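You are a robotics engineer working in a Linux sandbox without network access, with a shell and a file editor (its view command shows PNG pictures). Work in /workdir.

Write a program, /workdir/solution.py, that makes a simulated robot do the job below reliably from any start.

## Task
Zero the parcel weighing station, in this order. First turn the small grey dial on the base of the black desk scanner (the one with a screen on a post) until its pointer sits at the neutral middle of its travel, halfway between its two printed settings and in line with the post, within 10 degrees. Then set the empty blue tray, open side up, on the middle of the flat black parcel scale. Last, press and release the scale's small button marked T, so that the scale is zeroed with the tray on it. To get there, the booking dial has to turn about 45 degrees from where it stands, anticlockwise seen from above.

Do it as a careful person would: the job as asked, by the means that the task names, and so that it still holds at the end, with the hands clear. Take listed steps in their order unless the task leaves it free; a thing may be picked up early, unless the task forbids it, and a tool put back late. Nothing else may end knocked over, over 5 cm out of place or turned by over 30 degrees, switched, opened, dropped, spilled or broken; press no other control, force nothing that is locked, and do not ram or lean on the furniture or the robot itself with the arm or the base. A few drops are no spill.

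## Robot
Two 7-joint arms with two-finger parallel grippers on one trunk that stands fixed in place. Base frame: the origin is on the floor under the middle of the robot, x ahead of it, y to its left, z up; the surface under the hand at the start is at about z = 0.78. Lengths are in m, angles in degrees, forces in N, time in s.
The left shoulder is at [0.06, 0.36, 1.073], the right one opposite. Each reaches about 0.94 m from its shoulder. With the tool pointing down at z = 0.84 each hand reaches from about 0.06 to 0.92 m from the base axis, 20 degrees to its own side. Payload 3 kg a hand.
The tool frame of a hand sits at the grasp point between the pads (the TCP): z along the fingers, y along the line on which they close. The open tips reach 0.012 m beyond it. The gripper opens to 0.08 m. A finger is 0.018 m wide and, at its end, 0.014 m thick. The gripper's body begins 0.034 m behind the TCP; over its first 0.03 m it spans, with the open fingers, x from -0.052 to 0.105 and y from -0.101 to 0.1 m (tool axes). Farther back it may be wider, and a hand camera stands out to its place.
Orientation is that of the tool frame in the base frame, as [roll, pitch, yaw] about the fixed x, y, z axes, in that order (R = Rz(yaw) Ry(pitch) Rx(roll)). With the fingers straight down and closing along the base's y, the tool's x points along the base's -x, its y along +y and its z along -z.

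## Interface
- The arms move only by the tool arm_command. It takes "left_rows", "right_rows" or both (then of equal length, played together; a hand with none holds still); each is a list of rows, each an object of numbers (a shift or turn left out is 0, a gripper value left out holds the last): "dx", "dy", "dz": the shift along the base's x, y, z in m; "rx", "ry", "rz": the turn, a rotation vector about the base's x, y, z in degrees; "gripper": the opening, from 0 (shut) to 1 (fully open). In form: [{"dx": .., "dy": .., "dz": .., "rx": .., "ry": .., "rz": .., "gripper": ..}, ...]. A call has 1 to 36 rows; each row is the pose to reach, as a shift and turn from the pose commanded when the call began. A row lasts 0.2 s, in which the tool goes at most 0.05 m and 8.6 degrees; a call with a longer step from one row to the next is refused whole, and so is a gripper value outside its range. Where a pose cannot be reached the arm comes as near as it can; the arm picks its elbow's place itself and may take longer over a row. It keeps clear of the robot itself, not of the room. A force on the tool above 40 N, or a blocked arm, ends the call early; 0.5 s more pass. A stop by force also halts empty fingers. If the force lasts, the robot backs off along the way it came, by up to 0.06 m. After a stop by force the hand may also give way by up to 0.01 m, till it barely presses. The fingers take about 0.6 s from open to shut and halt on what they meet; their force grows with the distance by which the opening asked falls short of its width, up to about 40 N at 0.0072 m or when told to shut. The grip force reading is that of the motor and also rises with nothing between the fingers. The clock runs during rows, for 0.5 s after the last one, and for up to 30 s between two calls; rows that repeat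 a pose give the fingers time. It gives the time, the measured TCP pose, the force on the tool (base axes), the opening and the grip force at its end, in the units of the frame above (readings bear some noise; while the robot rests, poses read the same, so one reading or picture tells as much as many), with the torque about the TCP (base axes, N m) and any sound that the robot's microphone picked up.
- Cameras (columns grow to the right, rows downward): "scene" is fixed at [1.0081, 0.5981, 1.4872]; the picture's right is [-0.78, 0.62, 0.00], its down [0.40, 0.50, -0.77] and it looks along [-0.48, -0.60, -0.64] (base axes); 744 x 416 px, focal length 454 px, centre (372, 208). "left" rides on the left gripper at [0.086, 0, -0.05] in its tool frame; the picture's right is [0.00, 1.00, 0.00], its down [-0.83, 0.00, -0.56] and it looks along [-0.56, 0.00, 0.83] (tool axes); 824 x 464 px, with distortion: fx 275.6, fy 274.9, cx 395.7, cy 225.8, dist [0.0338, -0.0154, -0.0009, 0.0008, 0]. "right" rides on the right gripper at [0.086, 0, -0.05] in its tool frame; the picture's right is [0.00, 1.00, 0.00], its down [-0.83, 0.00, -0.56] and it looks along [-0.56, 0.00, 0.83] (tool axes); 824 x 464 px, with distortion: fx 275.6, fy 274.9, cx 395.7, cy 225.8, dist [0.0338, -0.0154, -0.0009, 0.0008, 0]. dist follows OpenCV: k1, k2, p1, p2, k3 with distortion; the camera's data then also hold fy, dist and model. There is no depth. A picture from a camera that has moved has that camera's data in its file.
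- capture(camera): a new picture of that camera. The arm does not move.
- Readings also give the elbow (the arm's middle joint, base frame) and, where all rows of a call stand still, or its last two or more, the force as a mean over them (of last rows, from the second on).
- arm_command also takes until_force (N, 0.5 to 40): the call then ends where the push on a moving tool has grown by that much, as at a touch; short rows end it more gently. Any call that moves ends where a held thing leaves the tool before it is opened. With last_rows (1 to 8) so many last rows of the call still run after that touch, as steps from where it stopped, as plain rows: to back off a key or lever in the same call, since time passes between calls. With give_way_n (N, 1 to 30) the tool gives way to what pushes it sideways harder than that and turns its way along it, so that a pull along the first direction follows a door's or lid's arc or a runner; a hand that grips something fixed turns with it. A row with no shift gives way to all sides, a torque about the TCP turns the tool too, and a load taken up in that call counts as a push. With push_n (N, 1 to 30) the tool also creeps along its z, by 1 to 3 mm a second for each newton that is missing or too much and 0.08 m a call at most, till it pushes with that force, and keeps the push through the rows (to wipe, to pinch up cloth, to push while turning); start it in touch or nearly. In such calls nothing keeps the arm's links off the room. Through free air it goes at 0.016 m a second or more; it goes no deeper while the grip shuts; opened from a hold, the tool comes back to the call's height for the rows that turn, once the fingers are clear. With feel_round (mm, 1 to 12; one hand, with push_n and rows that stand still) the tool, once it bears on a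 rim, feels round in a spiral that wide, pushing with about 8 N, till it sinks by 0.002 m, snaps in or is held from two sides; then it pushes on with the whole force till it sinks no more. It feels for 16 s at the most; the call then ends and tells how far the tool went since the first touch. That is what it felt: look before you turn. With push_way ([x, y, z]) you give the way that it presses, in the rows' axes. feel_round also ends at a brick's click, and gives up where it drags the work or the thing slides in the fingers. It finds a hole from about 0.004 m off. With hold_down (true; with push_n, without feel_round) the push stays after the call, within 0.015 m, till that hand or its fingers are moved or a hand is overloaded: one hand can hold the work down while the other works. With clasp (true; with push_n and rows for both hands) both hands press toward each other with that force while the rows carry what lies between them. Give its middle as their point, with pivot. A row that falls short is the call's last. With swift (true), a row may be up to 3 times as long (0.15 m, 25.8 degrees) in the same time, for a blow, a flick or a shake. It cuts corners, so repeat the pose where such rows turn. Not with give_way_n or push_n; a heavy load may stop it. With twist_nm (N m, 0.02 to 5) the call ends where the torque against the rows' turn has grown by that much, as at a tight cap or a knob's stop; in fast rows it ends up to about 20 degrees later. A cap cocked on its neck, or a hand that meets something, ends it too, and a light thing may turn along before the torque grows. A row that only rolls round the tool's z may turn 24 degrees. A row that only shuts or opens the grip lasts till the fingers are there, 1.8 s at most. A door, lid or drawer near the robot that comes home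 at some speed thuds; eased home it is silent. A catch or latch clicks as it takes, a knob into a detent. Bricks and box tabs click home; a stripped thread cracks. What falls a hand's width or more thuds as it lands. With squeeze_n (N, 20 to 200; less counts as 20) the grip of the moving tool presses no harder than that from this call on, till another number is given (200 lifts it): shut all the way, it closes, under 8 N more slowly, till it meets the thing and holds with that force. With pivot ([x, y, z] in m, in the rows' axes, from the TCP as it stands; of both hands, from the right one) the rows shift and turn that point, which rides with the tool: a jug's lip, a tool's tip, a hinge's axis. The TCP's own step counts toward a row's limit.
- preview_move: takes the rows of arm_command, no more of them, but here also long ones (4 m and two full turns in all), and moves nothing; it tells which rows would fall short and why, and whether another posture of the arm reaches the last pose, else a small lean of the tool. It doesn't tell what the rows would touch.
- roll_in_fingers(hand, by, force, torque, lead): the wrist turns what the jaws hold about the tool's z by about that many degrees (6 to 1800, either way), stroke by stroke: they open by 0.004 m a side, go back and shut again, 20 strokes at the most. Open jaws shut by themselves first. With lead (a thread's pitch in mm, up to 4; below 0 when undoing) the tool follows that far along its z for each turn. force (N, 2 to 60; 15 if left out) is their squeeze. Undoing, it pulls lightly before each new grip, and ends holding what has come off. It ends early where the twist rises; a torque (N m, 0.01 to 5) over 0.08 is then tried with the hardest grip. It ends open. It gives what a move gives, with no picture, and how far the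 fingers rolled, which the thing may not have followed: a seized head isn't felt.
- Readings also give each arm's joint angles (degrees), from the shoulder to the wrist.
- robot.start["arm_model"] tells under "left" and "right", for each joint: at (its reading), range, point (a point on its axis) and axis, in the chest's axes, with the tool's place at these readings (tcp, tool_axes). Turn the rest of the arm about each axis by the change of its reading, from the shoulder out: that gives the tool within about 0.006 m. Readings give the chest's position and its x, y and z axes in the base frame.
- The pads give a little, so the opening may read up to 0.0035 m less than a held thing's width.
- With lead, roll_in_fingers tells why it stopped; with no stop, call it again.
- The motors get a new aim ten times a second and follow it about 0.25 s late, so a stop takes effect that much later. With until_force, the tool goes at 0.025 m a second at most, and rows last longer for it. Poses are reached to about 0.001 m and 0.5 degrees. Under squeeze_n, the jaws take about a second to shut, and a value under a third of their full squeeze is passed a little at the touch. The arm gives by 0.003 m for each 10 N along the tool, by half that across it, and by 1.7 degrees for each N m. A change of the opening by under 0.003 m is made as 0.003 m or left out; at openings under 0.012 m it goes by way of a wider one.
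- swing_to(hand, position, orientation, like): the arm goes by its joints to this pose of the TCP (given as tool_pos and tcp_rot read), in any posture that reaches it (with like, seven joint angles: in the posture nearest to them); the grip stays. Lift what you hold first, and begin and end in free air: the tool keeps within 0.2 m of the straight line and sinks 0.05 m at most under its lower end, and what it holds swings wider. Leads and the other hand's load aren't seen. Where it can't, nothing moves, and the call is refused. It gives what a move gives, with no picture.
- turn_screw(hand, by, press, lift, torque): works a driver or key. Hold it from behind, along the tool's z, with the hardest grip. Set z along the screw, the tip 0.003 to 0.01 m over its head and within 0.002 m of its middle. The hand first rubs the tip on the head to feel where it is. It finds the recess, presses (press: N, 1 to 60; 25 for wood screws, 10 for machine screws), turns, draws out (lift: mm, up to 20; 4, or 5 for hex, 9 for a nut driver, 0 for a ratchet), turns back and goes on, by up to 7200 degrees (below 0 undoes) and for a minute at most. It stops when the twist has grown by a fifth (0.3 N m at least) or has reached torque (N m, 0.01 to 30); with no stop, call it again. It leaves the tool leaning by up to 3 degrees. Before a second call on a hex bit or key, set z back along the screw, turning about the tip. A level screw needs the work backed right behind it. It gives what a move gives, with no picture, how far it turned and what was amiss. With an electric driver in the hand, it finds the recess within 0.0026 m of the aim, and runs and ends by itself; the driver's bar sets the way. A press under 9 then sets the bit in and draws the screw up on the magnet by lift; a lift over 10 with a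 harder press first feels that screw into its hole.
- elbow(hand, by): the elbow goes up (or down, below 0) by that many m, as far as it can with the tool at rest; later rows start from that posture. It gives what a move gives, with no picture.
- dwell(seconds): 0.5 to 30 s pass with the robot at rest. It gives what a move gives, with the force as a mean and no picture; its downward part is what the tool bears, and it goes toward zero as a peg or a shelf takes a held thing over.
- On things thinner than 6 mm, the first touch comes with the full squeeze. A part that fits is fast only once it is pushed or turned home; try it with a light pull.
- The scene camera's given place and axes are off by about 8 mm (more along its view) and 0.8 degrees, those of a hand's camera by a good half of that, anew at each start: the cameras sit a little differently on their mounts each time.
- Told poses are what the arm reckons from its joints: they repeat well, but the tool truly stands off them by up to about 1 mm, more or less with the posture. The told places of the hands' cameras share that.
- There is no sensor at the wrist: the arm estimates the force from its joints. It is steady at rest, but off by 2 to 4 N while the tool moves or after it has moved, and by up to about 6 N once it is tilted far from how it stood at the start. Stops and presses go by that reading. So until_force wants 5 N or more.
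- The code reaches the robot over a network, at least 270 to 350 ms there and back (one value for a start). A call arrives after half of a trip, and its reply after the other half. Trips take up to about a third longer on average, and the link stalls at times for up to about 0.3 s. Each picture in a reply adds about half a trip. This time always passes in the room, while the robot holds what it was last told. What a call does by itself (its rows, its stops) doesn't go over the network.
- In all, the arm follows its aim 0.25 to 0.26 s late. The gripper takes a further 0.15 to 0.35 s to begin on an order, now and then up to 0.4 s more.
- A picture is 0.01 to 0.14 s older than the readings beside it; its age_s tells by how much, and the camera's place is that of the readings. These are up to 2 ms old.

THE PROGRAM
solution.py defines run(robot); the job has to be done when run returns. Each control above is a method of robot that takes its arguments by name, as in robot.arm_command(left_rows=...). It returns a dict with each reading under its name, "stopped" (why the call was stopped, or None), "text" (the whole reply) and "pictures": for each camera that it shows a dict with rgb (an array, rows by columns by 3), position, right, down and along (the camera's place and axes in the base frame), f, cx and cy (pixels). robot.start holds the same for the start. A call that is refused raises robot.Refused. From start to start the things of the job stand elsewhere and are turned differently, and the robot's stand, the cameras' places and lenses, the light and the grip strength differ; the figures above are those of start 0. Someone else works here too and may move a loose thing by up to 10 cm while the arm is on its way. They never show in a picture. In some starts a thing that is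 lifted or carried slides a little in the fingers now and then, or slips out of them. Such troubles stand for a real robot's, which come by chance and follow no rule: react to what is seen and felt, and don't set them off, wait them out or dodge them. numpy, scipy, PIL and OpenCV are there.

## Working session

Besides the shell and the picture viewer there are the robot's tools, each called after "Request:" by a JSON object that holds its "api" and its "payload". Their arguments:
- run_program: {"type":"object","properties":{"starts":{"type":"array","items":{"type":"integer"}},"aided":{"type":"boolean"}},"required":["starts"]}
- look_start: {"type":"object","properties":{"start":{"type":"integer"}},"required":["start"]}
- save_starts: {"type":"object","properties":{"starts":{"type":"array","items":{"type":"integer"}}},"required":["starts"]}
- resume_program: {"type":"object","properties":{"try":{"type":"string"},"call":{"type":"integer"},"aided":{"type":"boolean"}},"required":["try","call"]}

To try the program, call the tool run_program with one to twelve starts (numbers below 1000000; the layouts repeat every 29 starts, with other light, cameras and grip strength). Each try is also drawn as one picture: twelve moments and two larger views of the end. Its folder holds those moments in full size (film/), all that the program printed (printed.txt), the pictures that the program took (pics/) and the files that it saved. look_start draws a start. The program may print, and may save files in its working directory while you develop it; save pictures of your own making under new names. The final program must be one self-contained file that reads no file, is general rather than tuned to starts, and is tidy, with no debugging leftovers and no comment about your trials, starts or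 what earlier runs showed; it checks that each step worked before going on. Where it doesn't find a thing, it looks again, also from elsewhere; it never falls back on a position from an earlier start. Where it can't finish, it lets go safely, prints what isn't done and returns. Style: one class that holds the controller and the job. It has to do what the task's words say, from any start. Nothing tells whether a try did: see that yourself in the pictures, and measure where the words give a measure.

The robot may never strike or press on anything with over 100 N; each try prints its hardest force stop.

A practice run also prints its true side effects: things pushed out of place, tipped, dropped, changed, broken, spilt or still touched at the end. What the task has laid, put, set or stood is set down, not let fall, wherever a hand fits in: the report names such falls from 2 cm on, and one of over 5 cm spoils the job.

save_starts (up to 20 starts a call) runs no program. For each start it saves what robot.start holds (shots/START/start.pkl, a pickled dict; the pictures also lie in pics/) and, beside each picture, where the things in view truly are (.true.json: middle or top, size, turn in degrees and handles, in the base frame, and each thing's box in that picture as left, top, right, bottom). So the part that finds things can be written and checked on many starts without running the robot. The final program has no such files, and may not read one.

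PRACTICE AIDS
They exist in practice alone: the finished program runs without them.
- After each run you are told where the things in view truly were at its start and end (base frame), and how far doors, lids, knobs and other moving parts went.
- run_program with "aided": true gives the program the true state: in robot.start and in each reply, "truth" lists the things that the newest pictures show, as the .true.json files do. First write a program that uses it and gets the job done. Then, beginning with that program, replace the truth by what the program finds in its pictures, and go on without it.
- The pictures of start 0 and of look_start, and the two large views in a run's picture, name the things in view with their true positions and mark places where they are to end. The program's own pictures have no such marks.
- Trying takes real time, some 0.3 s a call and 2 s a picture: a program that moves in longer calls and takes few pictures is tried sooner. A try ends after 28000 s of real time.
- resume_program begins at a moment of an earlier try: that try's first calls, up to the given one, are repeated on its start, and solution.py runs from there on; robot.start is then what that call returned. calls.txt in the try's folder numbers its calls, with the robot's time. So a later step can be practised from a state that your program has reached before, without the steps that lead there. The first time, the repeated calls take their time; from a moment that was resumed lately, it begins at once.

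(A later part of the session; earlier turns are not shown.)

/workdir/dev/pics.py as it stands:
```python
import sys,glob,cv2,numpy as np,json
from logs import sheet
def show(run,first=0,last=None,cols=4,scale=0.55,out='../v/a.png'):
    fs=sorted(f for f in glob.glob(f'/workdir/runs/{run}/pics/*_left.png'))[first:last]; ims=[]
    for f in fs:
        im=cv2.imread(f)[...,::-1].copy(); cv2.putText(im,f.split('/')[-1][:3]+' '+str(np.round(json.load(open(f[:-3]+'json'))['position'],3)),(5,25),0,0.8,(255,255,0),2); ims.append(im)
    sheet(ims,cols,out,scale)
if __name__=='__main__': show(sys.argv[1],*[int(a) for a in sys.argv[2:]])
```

Request:
{"api": "run_program", "payload": {"starts": [21,18,23,31,39,32,37,30], "aided": true}}

```text
start 21: the program ran to its end; ended at 135 s after 70 calls; force stops 0; side effects: none; picture: runs/011_start21/film.png
truly, at the start (base frame, m): booking dial middle [0.965, 0.23, 0.819], turned to 45.0 degrees (shut -45.0, open 45.0); weighing tray middle [0.335, -0.172, 0.795], turned -175.0 degrees; parcel scale pan top [0.738, 0.23, 0.808], turned -90.0 degrees; parcel scale tare button middle [0.605, 0.149, 0.809], slid to -0.0 (shut 0.0, open 0.002); mailing bag middle [0.615, 0.491, 0.793], turned -164.0 degrees; parcel scale middle [0.72, 0.23, 0.794], turned -90.0 degrees; rubber stamp middle [0.72, 0.02, 0.819], turned -90.0 degrees; ink pad middle [0.693, -0.11, 0.787], turned -90.0 degrees; print key middle [0.898, -0.05, 0.858], slid to -0.0 (shut 0.0, open 0.003); ink pad lid middle [0.766, -0.11, 0.784], turned to 178.0 degrees (shut 0.0, open 178.0); printer power switch middle [0.897, 0.03, 0.859], turned to -12.0 degrees (shut -12.0, open 12.0); delivery card middle [0.58, -0.01, 0.78], turned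 -90.0 degrees; printer lid latch middle [0.933, -0.055, 0.864], slid to -0.0 (shut 0.0, open 0.006); scanner trigger middle [0.959, -0.2, 0.885], slid to -0.0 (shut 0.0, open 0.004); hand scanner middle [0.961, -0.2, 0.866], turned -90.0 degrees
truly, at the end (base frame, m): booking dial middle [0.965, 0.23, 0.819], turned to -0.1 degrees (shut -45.0, open 45.0); weighing tray middle [0.741, 0.229, 0.823], turned 90.0 degrees; parcel scale pan top [0.738, 0.23, 0.808], turned -90.0 degrees; parcel scale tare button middle [0.605, 0.149, 0.809], slid to -0.0 (shut 0.0, open 0.002); parcel scale middle [0.72, 0.23, 0.794], turned -90.0 degrees; rubber stamp middle [0.72, 0.02, 0.819], turned -90.0 degrees; delivery card middle [0.58, -0.01, 0.78], turned -90.0 degrees; stained parcel middle [0.39, 0.05, 0.832], turned -90.0 degrees; mailing bag middle [0.615, 0.491, 0.793], turned -164.0 degrees; printer power switch middle [0.897, 0.03, 0.859], turned to -12.0 degrees (shut -12.0, open 12.0); desk scanner middle [0.889, 0.23, 1.032], turned -90.0 degrees; ink pad middle [0.693, -0.11, 0.787], turned -90.0 degrees; clear key middle [0.975, 0.135, 0.813], slid to -0.0 (shut 0.0, open 0.003); print key middle [0.898, -0.05, 0.858], slid to -0.0 (shut 0.0, open 0.003); scanner power switch middle [0.975, 0.325, 0.814], turned to -12.0 degrees (shut -12.0, open 12.0); ink pad lid middle [0.766, -0.11, 0.784], turned to 178.0 degrees (shut 0.0, open 178.0)
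truly, parts that move: booking dial turns from -45 (shut) to 45 (open) degrees: 45 at the start, -0.1 to 45 on the way, -0.1 at the end; parcel scale tare button slides from 0 (shut) to 2 (open) mm: -0 at the start, -0 to 1.5 on the way, -0 at the end; print key slides from 0 (shut) to 3 (open) mm: -0 at the start, -0 to -0 on the way, -0 at the end; ink pad lid turns from 0 (shut) to 178 (open) degrees: 178 at the start, 178 to 178 on the way, 178 at the end; printer power switch turns from -12 (shut) to 12 (open) degrees: -12 at the start, -12 to -12 on the way, -12 at the end; printer lid latch slides from 0 (shut) to 6 (open) mm: -0 at the start, -0 to -0 on the way, -0 at the end; scanner trigger slides from 0 (shut) to 4 (open) mm: -0 at the start, -0 to -0 on the way, -0 at the end; scanner power switch turns from -12 (shut) to 12 (open) degrees: -12 at the start, -12 to -12 on the way, -12 at the end
The dial's pointer is 0.4 degrees from its middle.
Tray at [ 0.333 -0.169] 4, grip 184 -1 -0.04 obst 3602
The tray has moved.
Tray at [ 0.39  -0.203] 4, grip 184 -1 -0.04 obst 3602
The tray is 1 mm from the middle of the scale, and the display reads 0 g.

start 18: the program ran to its end; ended at 169 s after 89 calls; force stops 0; side effects: none; picture: runs/011_start18/film.png
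truly, at the start (base frame, m): booking dial middle [0.915, 0.18, 0.819], turned to 45.0 degrees (shut -45.0, open 45.0); weighing tray middle [0.289, -0.24, 0.795], turned -171.0 degrees; parcel scale pan top [0.688, 0.18, 0.808], turned -90.0 degrees; parcel scale tare button middle [0.555, 0.099, 0.809], slid to -0.0 (shut 0.0, open 0.002); ink pad middle [0.643, -0.16, 0.787], turned -90.0 degrees; rubber stamp middle [0.67, -0.03, 0.819], turned -90.0 degrees; ink pad lid middle [0.716, -0.16, 0.784], turned to 178.0 degrees (shut 0.0, open 178.0); print key middle [0.848, -0.1, 0.858], slid to -0.0 (shut 0.0, open 0.003); delivery card middle [0.53, -0.06, 0.78], turned -90.0 degrees; printer lid latch middle [0.883, -0.105, 0.864], slid to -0.0 (shut 0.0, open 0.006); printer power switch middle [0.847, -0.02, 0.859], turned to -12.0 degrees (shut -12.0, open 12.0); scanner trigger middle [0.909, -0.25, 0.885], slid to -0.0 (shut 0.0, open 0.004); hand scanner middle [0.911, -0.25, 0.866], turned -90.0 degrees; mailing bag middle [0.565, 0.441, 0.793], turned -164.0 degrees; label printer middle [0.896, -0.06, 0.82], turned -90.0 degrees; stained parcel middle [0.34, 0.0, 0.832], turned -90.0 degrees
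truly, at the end (base frame, m): booking dial middle [0.915, 0.18, 0.819], turned to 0.9 degrees (shut -45.0, open 45.0); weighing tray middle [0.688, 0.179, 0.823], turned 89.0 degrees; parcel scale pan top [0.688, 0.18, 0.808], turned -90.0 degrees; parcel scale tare button middle [0.555, 0.099, 0.809], slid to -0.0 (shut 0.0, open 0.002); mailing bag middle [0.565, 0.441, 0.793], turned -164.0 degrees; parcel scale middle [0.67, 0.18, 0.794], turned -90.0 degrees; stained parcel middle [0.34, 0.0, 0.832], turned -90.0 degrees; mailing bag middle [0.829, 0.432, 0.796], turned -104.0 degrees; rubber stamp middle [0.67, -0.03, 0.819], turned -90.0 degrees; delivery card middle [0.53, -0.06, 0.78], turned -90.0 degrees; mailing bag middle [0.597, 0.675, 0.795], turned -70.0 degrees; desk scanner middle [0.839, 0.18, 1.032], turned -90.0 degrees
truly, parts that move: booking dial turns from -45 (shut) to 45 (open) degrees: 45 at the start, 0.9 to 45 on the way, 0.9 at the end; parcel scale tare button slides from 0 (shut) to 2 (open) mm: -0 at the start, -0 to 1.6 on the way, -0 at the end; ink pad lid turns from 0 (shut) to 178 (open) degrees: 178 at the start, 178 to 178 on the way, 178 at the end; print key slides from 0 (shut) to 3 (open) mm: -0 at the start, -0 to -0 on the way, -0 at the end; printer lid latch slides from 0 (shut) to 6 (open) mm: -0 at the start, -0 to -0 on the way, -0 at the end; printer power switch turns from -12 (shut) to 12 (open) degrees: -12 at the start, -12 to -12 on the way, -12 at the end; scanner trigger slides from 0 (shut) to 4 (open) mm: -0 at the start, -0 to -0 on the way, -0 at the end; scanner power switch turns from -12 (shut) to 12 (open) degrees: -12 at the start, -12 to -12 on the way, -12 at the end
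The dial's pointer is -1.4 degrees from its middle.
Tray at [ 0.287 -0.24 ] 8, grip 188 -1 -0.03 obst 3630
The tray has moved.
Tray at [ 0.382 -0.254] 8, grip 188 -1 -0.03 obst 3630
Not done: the tray on the scale, the scale zeroed (the scale's display and button were not found).

start 23: the program ran to its end; ended at 115 s after 62 calls; force stops 0; side effects: none; picture: runs/011_start23/film.png
truly, at the start (base frame, m): booking dial middle [0.965, 0.23, 0.819], turned to 45.0 degrees (shut -45.0, open 45.0); weighing tray middle [0.382, -0.174, 0.795], turned 95.0 degrees; parcel scale pan top [0.738, 0.23, 0.808], turned -90.0 degrees; parcel scale tare button middle [0.605, 0.149, 0.809], slid to -0.0 (shut 0.0, open 0.002); stained parcel middle [0.39, 0.05, 0.832], turned -90.0 degrees; delivery card middle [0.58, -0.01, 0.78], turned -90.0 degrees; ink pad middle [0.693, -0.11, 0.787], turned -90.0 degrees; rubber stamp middle [0.72, 0.02, 0.819], turned -90.0 degrees; mailing bag middle [0.615, 0.491, 0.793], turned -164.0 degrees; parcel scale middle [0.72, 0.23, 0.794], turned -90.0 degrees; ink pad lid middle [0.766, -0.11, 0.784], turned to 178.0 degrees (shut 0.0, open 178.0)
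truly, at the end (base frame, m): booking dial middle [0.965, 0.23, 0.819], turned to 2.0 degrees (shut -45.0, open 45.0); weighing tray middle [0.74, 0.23, 0.823], turned 90.0 degrees; parcel scale pan top [0.738, 0.23, 0.808], turned -90.0 degrees; parcel scale tare button middle [0.605, 0.149, 0.809], slid to -0.0 (shut 0.0, open 0.002); parcel scale middle [0.72, 0.23, 0.794], turned -90.0 degrees; rubber stamp middle [0.72, 0.02, 0.819], turned -90.0 degrees; delivery card middle [0.58, -0.01, 0.78], turned -90.0 degrees; stained parcel middle [0.39, 0.05, 0.832], turned -90.0 degrees; mailing bag middle [0.615, 0.491, 0.793], turned -164.0 degrees; printer power switch middle [0.897, 0.03, 0.859], turned to -12.0 degrees (shut -12.0, open 12.0); desk scanner middle [0.889, 0.23, 1.032], turned -90.0 degrees; ink pad middle [0.693, -0.11, 0.787], turned -90.0 degrees; clear key middle [0.975, 0.135, 0.813], slid to -0.0 (shut 0.0, open 0.003); print key middle [0.898, -0.05, 0.858], slid to -0.0 (shut 0.0, open 0.003); scanner power switch middle [0.975, 0.325, 0.814], turned to -12.0 degrees (shut -12.0, open 12.0); ink pad lid middle [0.766, -0.11, 0.784], turned to 178.0 degrees (shut 0.0, open 178.0)
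truly, parts that move: booking dial turns from -45 (shut) to 45 (open) degrees: 45 at the start, 2 to 45 on the way, 2 at the end; parcel scale tare button slides from 0 (shut) to 2 (open) mm: -0 at the start, -0 to 1.5 on the way, -0 at the end; ink pad lid turns from 0 (shut) to 178 (open) degrees: 178 at the start, 178 to 178 on the way, 178 at the end; printer power switch turns from -12 (shut) to 12 (open) degrees: -12 at the start, -12 to -12 on the way, -12 at the end; print key slides from 0 (shut) to 3 (open) mm: -0 at the start, -0 to -0 on the way, -0 at the end; scanner power switch turns from -12 (shut) to 12 (open) degrees: -12 at the start, -12 to -12 on the way, -12 at the end; clear key slides from 0 (shut) to 3 (open) mm: -0 at the start, -0 to -0 on the way, -0 at the end; printer lid latch slides from 0 (shut) to 6 (open) mm: -0 at the start, -0 to -0 on the way, -0 at the end
The dial's pointer is -1.7 degrees from its middle.
Tray at [ 0.383 -0.173] 95, grip 95 -1 -0.29 obst 3607
The tray is 1 mm from the middle of the scale, and the display reads 0 g.

start 31: the program ran to its end; ended at 121 s after 62 calls; force stops 0; side effects: none; picture: runs/011_start31/film.png
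truly, at the start (base frame, m): booking dial middle [0.965, 0.23, 0.819], turned to 45.0 degrees (shut -45.0, open 45.0); weighing tray middle [0.365, -0.17, 0.795], turned -175.0 degrees; parcel scale pan top [0.738, 0.23, 0.808], turned -90.0 degrees; parcel scale tare button middle [0.605, 0.149, 0.809], slid to -0.0 (shut 0.0, open 0.002); ink pad middle [0.693, -0.11, 0.787], turned -90.0 degrees; rubber stamp middle [0.72, 0.02, 0.819], turned -90.0 degrees; delivery card middle [0.58, -0.01, 0.78], turned -90.0 degrees; ink pad lid middle [0.766, -0.11, 0.784], turned to 178.0 degrees (shut 0.0, open 178.0); print key middle [0.898, -0.05, 0.858], slid to -0.0 (shut 0.0, open 0.003); mailing bag middle [0.615, 0.491, 0.793], turned -164.0 degrees; printer power switch middle [0.897, 0.03, 0.859], turned to -12.0 degrees (shut -12.0, open 12.0); printer lid latch middle [0.933, -0.055, 0.864], slid to -0.0 (shut 0.0, open 0.006); scanner trigger middle [0.959, -0.2, 0.885], slid to -0.0 (shut 0.0, open 0.004); stained parcel middle [0.39, 0.05, 0.832], turned -90.0 degrees; hand scanner middle [0.961, -0.2, 0.866], turned -90.0 degrees; parcel scale middle [0.72, 0.23, 0.794], turned -90.0 degrees
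truly, at the end (base frame, m): booking dial middle [0.965, 0.23, 0.819], turned to 2.0 degrees (shut -45.0, open 45.0); weighing tray middle [0.737, 0.229, 0.823], turned 90.0 degrees; parcel scale pan top [0.738, 0.23, 0.808], turned -90.0 degrees; parcel scale tare button middle [0.605, 0.149, 0.809], slid to -0.0 (shut 0.0, open 0.002); parcel scale middle [0.72, 0.23, 0.794], turned -90.0 degrees; rubber stamp middle [0.72, 0.02, 0.819], turned -90.0 degrees; delivery card middle [0.58, -0.01, 0.78], turned -90.0 degrees; stained parcel middle [0.39, 0.05, 0.832], turned -90.0 degrees; mailing bag middle [0.615, 0.491, 0.793], turned -164.0 degrees; printer power switch middle [0.897, 0.03, 0.859], turned to -12.0 degrees (shut -12.0, open 12.0); desk scanner middle [0.889, 0.23, 1.032], turned -90.0 degrees; ink pad middle [0.693, -0.11, 0.787], turned -90.0 degrees; clear key middle [0.975, 0.135, 0.813], slid to -0.0 (shut 0.0, open 0.003); print key middle [0.898, -0.05, 0.858], slid to -0.0 (shut 0.0, open 0.003); ink pad lid middle [0.766, -0.11, 0.784], turned to 178.0 degrees (shut 0.0, open 178.0); scanner power switch middle [0.975, 0.325, 0.814], turned to -12.0 degrees (shut -12.0, open 12.0)
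truly, parts that move: booking dial turns from -45 (shut) to 45 (open) degrees: 45 at the start, 2 to 45 on the way, 2 at the end; parcel scale tare button slides from 0 (shut) to 2 (open) mm: -0 at the start, -0 to 1.5 on the way, -0 at the end; ink pad lid turns from 0 (shut) to 178 (open) degrees: 178 at the start, 178 to 178 on the way, 178 at the end; print key slides from 0 (shut) to 3 (open) mm: -0 at the start, -0 to -0 on the way, -0 at the end; printer power switch turns from -12 (shut) to 12 (open) degrees: -12 at the start, -12 to -12 on the way, -12 at the end; printer lid latch slides from 0 (shut) to 6 (open) mm: -0 at the start, -0 to -0 on the way, -0 at the end; scanner trigger slides from 0 (shut) to 4 (open) mm: -0 at the start, -0 to -0 on the way, -0 at the end; scanner power switch turns from -12 (shut) to 12 (open) degrees: -12 at the start, -12 to -12 on the way, -12 at the end
The dial's pointer is -2.3 degrees from its middle.
Tray at [ 0.364 -0.17 ] 5, grip 185 -1 -0.03 obst 3586
The tray is 3 mm from the middle of the scale, and the display reads 0 g.

start 39: the program ran to its end; ended at 132 s after 70 calls; force stops 0; side effects: none; picture: runs/011_start39/film.png
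truly, at the start (base frame, m): booking dial middle [0.915, 0.13, 0.819], turned to 45.0 degrees (shut -45.0, open 45.0); weighing tray middle [0.324, -0.278, 0.795], turned -140.0 degrees; parcel scale pan top [0.688, 0.13, 0.808], turned -90.0 degrees; parcel scale tare button middle [0.555, 0.049, 0.809], slid to -0.0 (shut 0.0, open 0.002); parcel scale middle [0.67, 0.13, 0.794], turned -90.0 degrees; mailing bag middle [0.565, 0.391, 0.793], turned -164.0 degrees; desk scanner middle [0.839, 0.13, 1.032], turned -90.0 degrees; rubber stamp middle [0.67, -0.08, 0.819], turned -90.0 degrees; ink pad middle [0.643, -0.21, 0.787], turned -90.0 degrees; print key middle [0.848, -0.15, 0.858], slid to -0.0 (shut 0.0, open 0.003); delivery card middle [0.53, -0.11, 0.78], turned -90.0 degrees; ink pad lid middle [0.716, -0.21, 0.784], turned to 178.0 degrees (shut 0.0, open 178.0); printer power switch middle [0.847, -0.07, 0.859], turned to -12.0 degrees (shut -12.0, open 12.0); printer lid latch middle [0.883, -0.155, 0.864], slid to -0.0 (shut 0.0, open 0.006); mailing bag middle [0.829, 0.382, 0.796], turned -104.0 degrees; scanner trigger middle [0.909, -0.3, 0.885], slid to -0.0 (shut 0.0, open 0.004)
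truly, at the end (base frame, m): booking dial middle [0.915, 0.13, 0.819], turned to 0.9 degrees (shut -45.0, open 45.0); weighing tray middle [0.687, 0.135, 0.823], turned -89.0 degrees; parcel scale pan top [0.688, 0.13, 0.808], turned -90.0 degrees; parcel scale tare button middle [0.555, 0.049, 0.809], slid to -0.0 (shut 0.0, open 0.002); parcel scale middle [0.67, 0.13, 0.794], turned -90.0 degrees; rubber stamp middle [0.67, -0.08, 0.819], turned -90.0 degrees; delivery card middle [0.53, -0.11, 0.78], turned -90.0 degrees; stained parcel middle [0.34, -0.05, 0.832], turned -90.0 degrees; mailing bag middle [0.565, 0.391, 0.793], turned -164.0 degrees; printer power switch middle [0.847, -0.07, 0.859], turned to -12.0 degrees (shut -12.0, open 12.0); desk scanner middle [0.839, 0.13, 1.032], turned -90.0 degrees; ink pad middle [0.643, -0.21, 0.787], turned -90.0 degrees; clear key middle [0.925, 0.035, 0.813], slid to -0.0 (shut 0.0, open 0.003); print key middle [0.848, -0.15, 0.858], slid to -0.0 (shut 0.0, open 0.003); scanner power switch middle [0.925, 0.225, 0.814], turned to -12.0 degrees (shut -12.0, open 12.0); ink pad lid middle [0.716, -0.21, 0.784], turned to 178.0 degrees (shut 0.0, open 178.0)
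truly, parts that move: booking dial turns from -45 (shut) to 45 (open) degrees: 45 at the start, 0.9 to 45 on the way, 0.9 at the end; parcel scale tare button slides from 0 (shut) to 2 (open) mm: -0 at the start, -0 to 1.5 on the way, -0 at the end; print key slides from 0 (shut) to 3 (open) mm: -0 at the start, -0 to -0 on the way, -0 at the end; ink pad lid turns from 0 (shut) to 178 (open) degrees: 178 at the start, 178 to 178 on the way, 178 at the end; printer power switch turns from -12 (shut) to 12 (open) degrees: -12 at the start, -12 to -12 on the way, -12 at the end; printer lid latch slides from 0 (shut) to 6 (open) mm: -0 at the start, -0 to -0 on the way, -0 at the end; scanner trigger slides from 0 (shut) to 4 (open) mm: -0 at the start, -0 to -0 on the way, -0 at the end; scanner power switch turns from -12 (shut) to 12 (open) degrees: -12 at the start, -12 to -12 on the way, -12 at the end
The dial's pointer is -0.4 degrees from its middle.
Tray at [ 0.321 -0.278] 40, grip 40 1 0.44 obst 3863
The tray has moved.
Tray at [ 0.35  -0.269] 40, grip 40 1 0.44 obst 3863
The tray is 4 mm from the middle of the scale, and the display reads 0 g.

start 32: the program ran to its end; ended at 188 s after 98 calls; force stops 0; side effects: none; picture: runs/011_start32/film.png
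truly, at the start (base frame, m): booking dial middle [0.915, 0.23, 0.819], turned to 45.0 degrees (shut -45.0, open 45.0); weighing tray middle [0.316, -0.133, 0.795], turned 164.0 degrees; parcel scale pan top [0.688, 0.23, 0.808], turned -90.0 degrees; parcel scale tare button middle [0.555, 0.149, 0.809], slid to -0.0 (shut 0.0, open 0.002); ink pad middle [0.644, -0.11, 0.787], turned -90.0 degrees; delivery card middle [0.53, -0.01, 0.78], turned -90.0 degrees; rubber stamp middle [0.67, 0.02, 0.819], turned -90.0 degrees; stained parcel middle [0.34, 0.05, 0.832], turned -90.0 degrees; mailing bag middle [0.565, 0.491, 0.793], turned -164.0 degrees; parcel scale middle [0.67, 0.23, 0.794], turned -90.0 degrees; ink pad lid middle [0.716, -0.11, 0.784], turned to 178.0 degrees (shut 0.0, open 178.0); print key middle [0.848, -0.05, 0.858], slid to -0.0 (shut 0.0, open 0.003)
truly, at the end (base frame, m): booking dial middle [0.915, 0.23, 0.819], turned to 1.0 degrees (shut -45.0, open 45.0); weighing tray middle [0.688, 0.231, 0.823], turned 90.0 degrees; parcel scale pan top [0.688, 0.23, 0.808], turned -90.0 degrees; parcel scale tare button middle [0.555, 0.149, 0.809], slid to -0.0 (shut 0.0, open 0.002); parcel scale middle [0.67, 0.23, 0.794], turned -90.0 degrees; rubber stamp middle [0.67, 0.02, 0.819], turned -90.0 degrees; delivery card middle [0.53, -0.01, 0.78], turned -90.0 degrees; stained parcel middle [0.34, 0.05, 0.832], turned -90.0 degrees; mailing bag middle [0.565, 0.491, 0.793], turned -164.0 degrees; printer power switch middle [0.847, 0.03, 0.859], turned to -12.0 degrees (shut -12.0, open 12.0); desk scanner middle [0.839, 0.23, 1.032], turned -90.0 degrees; ink pad middle [0.644, -0.11, 0.787], turned -90.0 degrees; clear key middle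 [0.925, 0.135, 0.813], slid to -0.0 (shut 0.0, open 0.003); ink pad lid middle [0.716, -0.11, 0.784], turned to 178.0 degrees (shut 0.0, open 178.0); scanner power switch middle [0.924, 0.325, 0.814], turned to -12.0 degrees (shut -12.0, open 12.0); label printer middle [0.896, -0.01, 0.82], turned -90.0 degrees
truly, parts that move: booking dial turns from -45 (shut) to 45 (open) degrees: 45 at the start, 1 to 45 on the way, 1 at the end; parcel scale tare button slides from 0 (shut) to 2 (open) mm: -0 at the start, -0 to 1.5 on the way, -0 at the end; ink pad lid turns from 0 (shut) to 178 (open) degrees: 178 at the start, 178 to 178 on the way, 178 at the end; print key slides from 0 (shut) to 3 (open) mm: -0 at the start, -0 to -0 on the way, -0 at the end; printer power switch turns from -12 (shut) to 12 (open) degrees: -12 at the start, -12 to -12 on the way, -12 at the end; clear key slides from 0 (shut) to 3 (open) mm: -0 at the start, -0 to -0 on the way, -0 at the end; scanner power switch turns from -12 (shut) to 12 (open) degrees: -12 at the start, -12 to -12 on the way, -12 at the end; printer lid latch slides from 0 (shut) to 6 (open) mm: -0 at the start, -0 to -0 on the way, -0 at the end
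The dial's pointer is -1.1 degrees from its middle.
Tray at [ 0.317 -0.131] 165, grip 165 -1 -0.09 obst 3119
Tray at [0.679 0.231] 90, grip 90 -1 -0.30 obst 3119
The tray has moved on the scale.
Tray at [0.659 0.229] 91, grip 91 -1 -0.30 obst 3119
The tray is 2 mm from the middle of the scale, and the display reads 0 g.

start 37: the program ran to its end; ended at 118 s after 62 calls; force stops 0; side effects: none; picture: runs/011_start37/film.png
truly, at the start (base frame, m): booking dial middle [0.915, 0.23, 0.819], turned to 45.0 degrees (shut -45.0, open 45.0); weighing tray middle [0.313, -0.172, 0.795], turned -162.0 degrees; parcel scale pan top [0.688, 0.23, 0.808], turned -90.0 degrees; parcel scale tare button middle [0.555, 0.149, 0.809], slid to -0.0 (shut 0.0, open 0.002); stained parcel middle [0.34, 0.05, 0.832], turned -90.0 degrees; mailing bag middle [0.565, 0.491, 0.793], turned -164.0 degrees; delivery card middle [0.53, -0.01, 0.78], turned -90.0 degrees; parcel scale middle [0.67, 0.23, 0.794], turned -90.0 degrees; ink pad middle [0.644, -0.11, 0.787], turned -90.0 degrees; rubber stamp middle [0.67, 0.02, 0.819], turned -90.0 degrees; mailing bag middle [0.829, 0.483, 0.796], turned -104.0 degrees; desk scanner middle [0.839, 0.23, 1.032], turned -90.0 degrees; ink pad lid middle [0.716, -0.11, 0.784], turned to 178.0 degrees (shut 0.0, open 178.0)
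truly, at the end (base frame, m): booking dial middle [0.915, 0.23, 0.819], turned to 0.4 degrees (shut -45.0, open 45.0); weighing tray middle [0.688, 0.229, 0.823], turned 91.0 degrees; parcel scale pan top [0.688, 0.23, 0.808], turned -90.0 degrees; parcel scale tare button middle [0.555, 0.149, 0.809], slid to -0.0 (shut 0.0, open 0.002); parcel scale middle [0.67, 0.23, 0.794], turned -90.0 degrees; rubber stamp middle [0.67, 0.02, 0.819], turned -90.0 degrees; delivery card middle [0.53, -0.01, 0.78], turned -90.0 degrees; stained parcel middle [0.34, 0.05, 0.832], turned -90.0 degrees; mailing bag middle [0.565, 0.491, 0.793], turned -164.0 degrees; printer power switch middle [0.847, 0.03, 0.859], turned to -12.0 degrees (shut -12.0, open 12.0); desk scanner middle [0.839, 0.23, 1.032], turned -90.0 degrees; ink pad middle [0.644, -0.11, 0.787], turned -90.0 degrees; clear key middle [0.925, 0.135, 0.813], slid to -0.0 (shut 0.0, open 0.003); print key middle [0.848, -0.05, 0.858], slid to -0.0 (shut 0.0, open 0.003); scanner power switch middle [0.924, 0.325, 0.814], turned to -12.0 degrees (shut -12.0, open 12.0); ink pad lid middle [0.716, -0.11, 0.784], turned to 178.0 degrees (shut 0.0, open 178.0)
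truly, parts that move: booking dial turns from -45 (shut) to 45 (open) degrees: 45 at the start, 0.1 to 45 on the way, 0.4 at the end; parcel scale tare button slides from 0 (shut) to 2 (open) mm: -0 at the start, -0 to 1.5 on the way, -0 at the end; ink pad lid turns from 0 (shut) to 178 (open) degrees: 178 at the start, 178 to 178 on the way, 178 at the end; printer power switch turns from -12 (shut) to 12 (open) degrees: -12 at the start, -12 to -12 on the way, -12 at the end; print key slides from 0 (shut) to 3 (open) mm: -0 at the start, -0 to -0 on the way, -0 at the end; clear key slides from 0 (shut) to 3 (open) mm: -0 at the start, -0 to -0 on the way, -0 at the end; scanner power switch turns from -12 (shut) to 12 (open) degrees: -12 at the start, -12 to -12 on the way, -12 at the end; printer lid latch slides from 0 (shut) to 6 (open) mm: -0 at the start, -0 to -0 on the way, -0 at the end
The dial's pointer is 0.6 degrees from its middle.
Tray at [ 0.31  -0.171] 18, grip 198 -1 -0.00 obst 3564
The tray is 2 mm from the middle of the scale, and the display reads 0 g.

start 30: the program ran to its end; ended at 128 s after 70 calls; force stops 0; side effects: none; picture: runs/011_start30/film.png
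truly, at the start (base frame, m): booking dial middle [0.965, 0.18, 0.819], turned to 45.0 degrees (shut -45.0, open 45.0); weighing tray middle [0.401, -0.248, 0.795], turned -100.0 degrees; parcel scale pan top [0.738, 0.18, 0.808], turned -90.0 degrees; parcel scale tare button middle [0.605, 0.099, 0.809], slid to -0.0 (shut 0.0, open 0.002); ink pad middle [0.693, -0.16, 0.787], turned -90.0 degrees; delivery card middle [0.58, -0.06, 0.78], turned -90.0 degrees; rubber stamp middle [0.72, -0.03, 0.819], turned -90.0 degrees; parcel scale middle [0.72, 0.18, 0.794], turned -90.0 degrees; mailing bag middle [0.615, 0.441, 0.793], turned -164.0 degrees; ink pad lid middle [0.766, -0.16, 0.784], turned to 178.0 degrees (shut 0.0, open 178.0); stained parcel middle [0.39, 0.0, 0.832], turned -90.0 degrees; print key middle [0.898, -0.1, 0.858], slid to -0.0 (shut 0.0, open 0.003); printer power switch middle [0.897, -0.02, 0.859], turned to -12.0 degrees (shut -12.0, open 12.0); printer lid latch middle [0.933, -0.105, 0.864], slid to -0.0 (shut 0.0, open 0.006); scanner trigger middle [0.959, -0.25, 0.885], slid to -0.0 (shut 0.0, open 0.004)
truly, at the end (base frame, m): booking dial middle [0.965, 0.18, 0.819], turned to 1.0 degrees (shut -45.0, open 45.0); weighing tray middle [0.739, 0.182, 0.823], turned -89.0 degrees; parcel scale pan top [0.738, 0.18, 0.808], turned -90.0 degrees; parcel scale tare button middle [0.605, 0.099, 0.809], slid to -0.0 (shut 0.0, open 0.002); parcel scale middle [0.72, 0.18, 0.794], turned -90.0 degrees; rubber stamp middle [0.72, -0.03, 0.819], turned -90.0 degrees; delivery card middle [0.58, -0.06, 0.78], turned -90.0 degrees; stained parcel middle [0.39, 0.0, 0.832], turned -90.0 degrees; mailing bag middle [0.615, 0.441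, 0.793], turned -164.0 degrees; printer power switch middle [0.897, -0.02, 0.859], turned to -12.0 degrees (shut -12.0, open 12.0); desk scanner middle [0.889, 0.18, 1.032], turned -90.0 degrees; ink pad middle [0.693, -0.16, 0.787], turned -90.0 degrees; clear key middle [0.975, 0.085, 0.813], slid to -0.0 (shut 0.0, open 0.003); print key middle [0.898, -0.1, 0.858], slid to -0.0 (shut 0.0, open 0.003); scanner power switch middle [0.975, 0.275, 0.814], turned to -12.0 degrees (shut -12.0, open 12.0); ink pad lid middle [0.766, -0.16, 0.784], turned to 178.0 degrees (shut 0.0, open 178.0)
truly, parts that move: booking dial turns from -45 (shut) to 45 (open) degrees: 45 at the start, 1 to 45 on the way, 1 at the end; parcel scale tare button slides from 0 (shut) to 2 (open) mm: -0 at the start, -0 to 1.5 on the way, -0 at the end; ink pad lid turns from 0 (shut) to 178 (open) degrees: 178 at the start, 178 to 178 on the way, 178 at the end; print key slides from 0 (shut) to 3 (open) mm: -0 at the start, -0 to -0 on the way, -0 at the end; printer power switch turns from -12 (shut) to 12 (open) degrees: -12 at the start, -12 to -12 on the way, -12 at the end; printer lid latch slides from 0 (shut) to 6 (open) mm: -0 at the start, -0 to -0 on the way, -0 at the end; scanner trigger slides from 0 (shut) to 4 (open) mm: -0 at the start, -0 to -0 on the way, -0 at the end; clear key slides from 0 (shut) to 3 (open) mm: -0 at the start, -0 to -0 on the way, -0 at the end
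The dial's pointer is -0.6 degrees from its middle.
Tray at [ 0.401 -0.246] 81, grip 81 -1 -0.27 obst 3784
The tray has moved.
Tray at [ 0.375 -0.189] 84, grip 84 -1 0.02 obst 3784
The tray is 1 mm from the middle of the scale, and the display reads 0 g.
```

```bash
cd /workdir/dev; python pics.py 011_start18 13; tail -n +52 ../runs/011_start18/trace.txt | sed -e 's/ q \[[^]]*\]//; s/the force on the tool changed.*\[(\[/ [([/; s/ T \[[^]]*\]//' | cut -c1-200
```

```text
52 100.8 [0.3939, -0.3388, 0.9304] [-179.9, -0.2, -171.9] F [-0.6, -1.5, -1.3] w 0.0024 None [] [([0.383, -0.254, 0.925], -172.0, 1, [0.909, 0.942])]
53 104.9 [0.4402, -0.2045, 0.9285] [179.9, 0.2, 90.0] F [-0.2, -0.4, -3.2] w 0.0024 None [] [([0.526, -0.205, 0.924], 90.0, 0, [0.908, 0.939])]
54 108.5 [0.4411, 0.1309, 0.9304] [-179.8, -0.2, 89.5] F [0.5, 0.1, -2.1] w 0.0024 None [] [([0.527, 0.13, 0.925], 90.0, 1, [0.908, 0.942])]
55 110.8 [0.6036, 0.1806, 0.931] [-179.9, 0.1, 89.4] F [-1.5, -0.1, -1.7] w 0.0024 None [] [([0.689, 0.18, 0.925], 89.0, 0, [0.909, 0.941])]
56 112.7 [0.6025, 0.1803, 0.8674] [-180.0, 0.1, 89.4] F [1.0, 0.3, -0.3] w 0.0024 None [] [([0.688, 0.179, 0.862], 89.0, 0, [0.846, 0.878])]
57 116.1 [0.6023, 0.1804, 0.8279] [179.9, 0.2, 89.4] F [1.0, -1.8, 1.0] w 0.0024 stopped in row 11 (left hand):  [([0.688, 0.179, 0.823], 89.0, 0, [0.808, 0.838])]
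58 118.2 [0.6023, 0.1805, 0.8279] [179.9, 0.2, 89.4] F [1.4, -1.6, 0.5] w 0.0403 None [] [([0.688, 0.179, 0.823], 89.0, 0, [0.808, 0.838])]
59 119.8 [0.602, 0.1806, 0.8777] [179.9, 0.2, 89.4] F [1.7, -0.4, -0.4] w 0.0403 None [] [([0.688, 0.179, 0.823], 89.0, 0, [0.808, 0.838])]
60 121.4 [0.6015, 0.181, 0.9303] [179.9, 0.2, 89.4] F [0.4, -1.2, -1.3] w 0.0403 None [] [([0.688, 0.179, 0.823], 89.0, 0, [0.808, 0.838])]
61 125.1 [0.586, 0.1601, 0.9503] [-179.9, -22.2, -0.1] F [1.6, -0.6, -2.9] w 0.0 None [] [([0.688, 0.179, 0.823], 89.0, 0, [0.808, 0.838])]
62 capture [([0.688, 0.179, 0.823], 89.0, 0, [0.808, 0.838])]
63 127.8 [0.5542, 0.0976, 0.9301] [180.0, -0.1, -0.4] F [1.7, 0.1, -0.6] w 0.0 None [] [([0.688, 0.179, 0.823], 89.0, 0, [0.808, 0.838])]
64 129.3 [0.5547, 0.0996, 0.8455] [179.9, 0.0, 0.0] F [-0.5, -0.7, 1.3] w 0.0 None [] [([0.688, 0.179, 0.823], 89.0, 0, [0.808, 0.838])]
65 capture [([0.688, 0.179, 0.823], 89.0, 0, [0.808, 0.838])]
66 132.4 [0.5543, 0.0987, 0.8212] [179.9, 0.0, 0.0] F [1.1, -0.3, 2.8] w 0.0 stopped in row 9 (left hand):  [([0.688, 0.179, 0.823], 89.0, 0, [0.808, 0.838])]
67 133.8 [0.554, 0.0987, 0.8452] [179.9, 0.0, 0.0] F [0.6, 0.8, -0.2] w 0.0 None [] [([0.688, 0.179, 0.823], 89.0, 0, [0.808, 0.838])]
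68 135.3 [0.5548, 0.0989, 0.93] [179.9, -0.1, 0.0] F [0.5, -0.9, -0.3] w 0.0 None [] [([0.688, 0.179, 0.823], 89.0, 0, [0.808, 0.838])]
69 136.9 [0.5836, 0.1588, 0.9508] [-179.9, -22.1, -0.2] F [0.7, -0.1, -1.9] w 0.0 None [] [([0.688, 0.179, 0.823], 89.0, 0, [0.808, 0.838])]
70 capture [([0.688, 0.179, 0.823], 89.0, 0, [0.808, 0.838])]
71 141.4 [0.4397, -0.0399, 0.9497] [-179.8, -23.8, 89.9] F [-0.8, 0.4, -0.7] w 0.0798 None [] [([0.688, 0.179, 0.823], 89.0, 0, [0.808, 0.838])]
72 143.2 [0.4407, -0.0399, 1.1207] [-179.8, -23.7, 89.8] F [0.9, 1.4, -1.2] w 0.0798 None [] [([0.688, 0.179, 0.823], 89.0, 0, [0.808, 0.838])]
73 capture [([0.688, 0.179, 0.823], 89.0, 0, [0.808, 0.838])]
74 145.4 [0.3598, -0.02, 1.1201] [179.7, -24.1, 90.1] F [-1.2, -0.2, -1.0] w 0.0798 None [] [([0.688, 0.179, 0.823], 89.0, 0, [0.808, 0.838])]
75 capture [([0.688, 0.179, 0.823], 89.0, 0, [0.808, 0.838])]
76 147.4 [0.3799, -0.1003, 1.1202] [-179.9, -24.4, 90.0] F [-1.3, 0.6, 0.2] w 0.0798 None [] [([0.688, 0.179, 0.823], 89.0, 0, [0.808, 0.838])]
77 capture [([0.688, 0.179, 0.823], 89.0, 0, [0.808, 0.838])]
78 151.2 [0.3804, -0.1993, 1.1003] [179.7, -23.7, 90.3] F [-0.4, 2.1, -1.3] w 0.0798 None [] [([0.688, 0.179, 0.823], 89.0, 0, [0.808, 0.838])]
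79 capture [([0.688, 0.179, 0.823], 89.0, 0, [0.808, 0.838])]
80 154.0 [0.3805, -0.1997, 0.9499] [-179.5, -23.9, 90.0] F [0.1, 0.0, 0.3] w 0.0798 None [] [([0.688, 0.179, 0.823], 89.0, 0, [0.808, 0.838])]
81 158.1 [0.6419, 0.3651, 0.9498] [179.7, -21.7, 60.0] F [-2.1, -0.8, 0.4] w 0.0 None [] [([0.688, 0.179, 0.823], 89.0, 0, [0.808, 0.838])]
82 capture [([0.688, 0.179, 0.823], 89.0, 0, [0.808, 0.838])]
83 160.3 [0.667, 0.3278, 0.9401] [-179.8, -22.0, 59.5] F [-1.2, 1.1, -0.4] w 0.0 None [] [([0.688, 0.179, 0.823], 89.0, 0, [0.808, 0.838])]
84 capture [([0.688, 0.179, 0.823], 89.0, 0, [0.808, 0.838])]
85 162.6 [0.6028, 0.3768, 0.9291] [179.9, -22.2, 59.9] F [-0.3, 0.4, -2.1] w 0.0 None [] [([0.688, 0.179, 0.823], 89.0, 0, [0.808, 0.838])]
86 capture [([0.688, 0.179, 0.823], 89.0, 0, [0.808, 0.838])]
87 165.7 [0.6028, 0.3765, 0.9291] [-179.9, -22.1, 60.0] F [-0.7, 0.4, -1.1] w 0.0479 None [] [([0.688, 0.179, 0.823], 89.0, 0, [0.808, 0.838])]
88 167.3 [0.4997, 0.2999, 0.931] [180.0, -0.3, 60.0] F [0.4, 0.5, 0.2] w 0.0479 None [] [([0.688, 0.179, 0.823], 89.0, 0, [0.808, 0.838])]
89 168.6 [0.4993, 0.3, 0.9991] [179.7, 0.1, 60.0] F [1.2, -1.2, -0.5] w 0.0479 None [] [([0.688, 0.179, 0.823], 89.0, 0, [0.808, 0.838])]
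```

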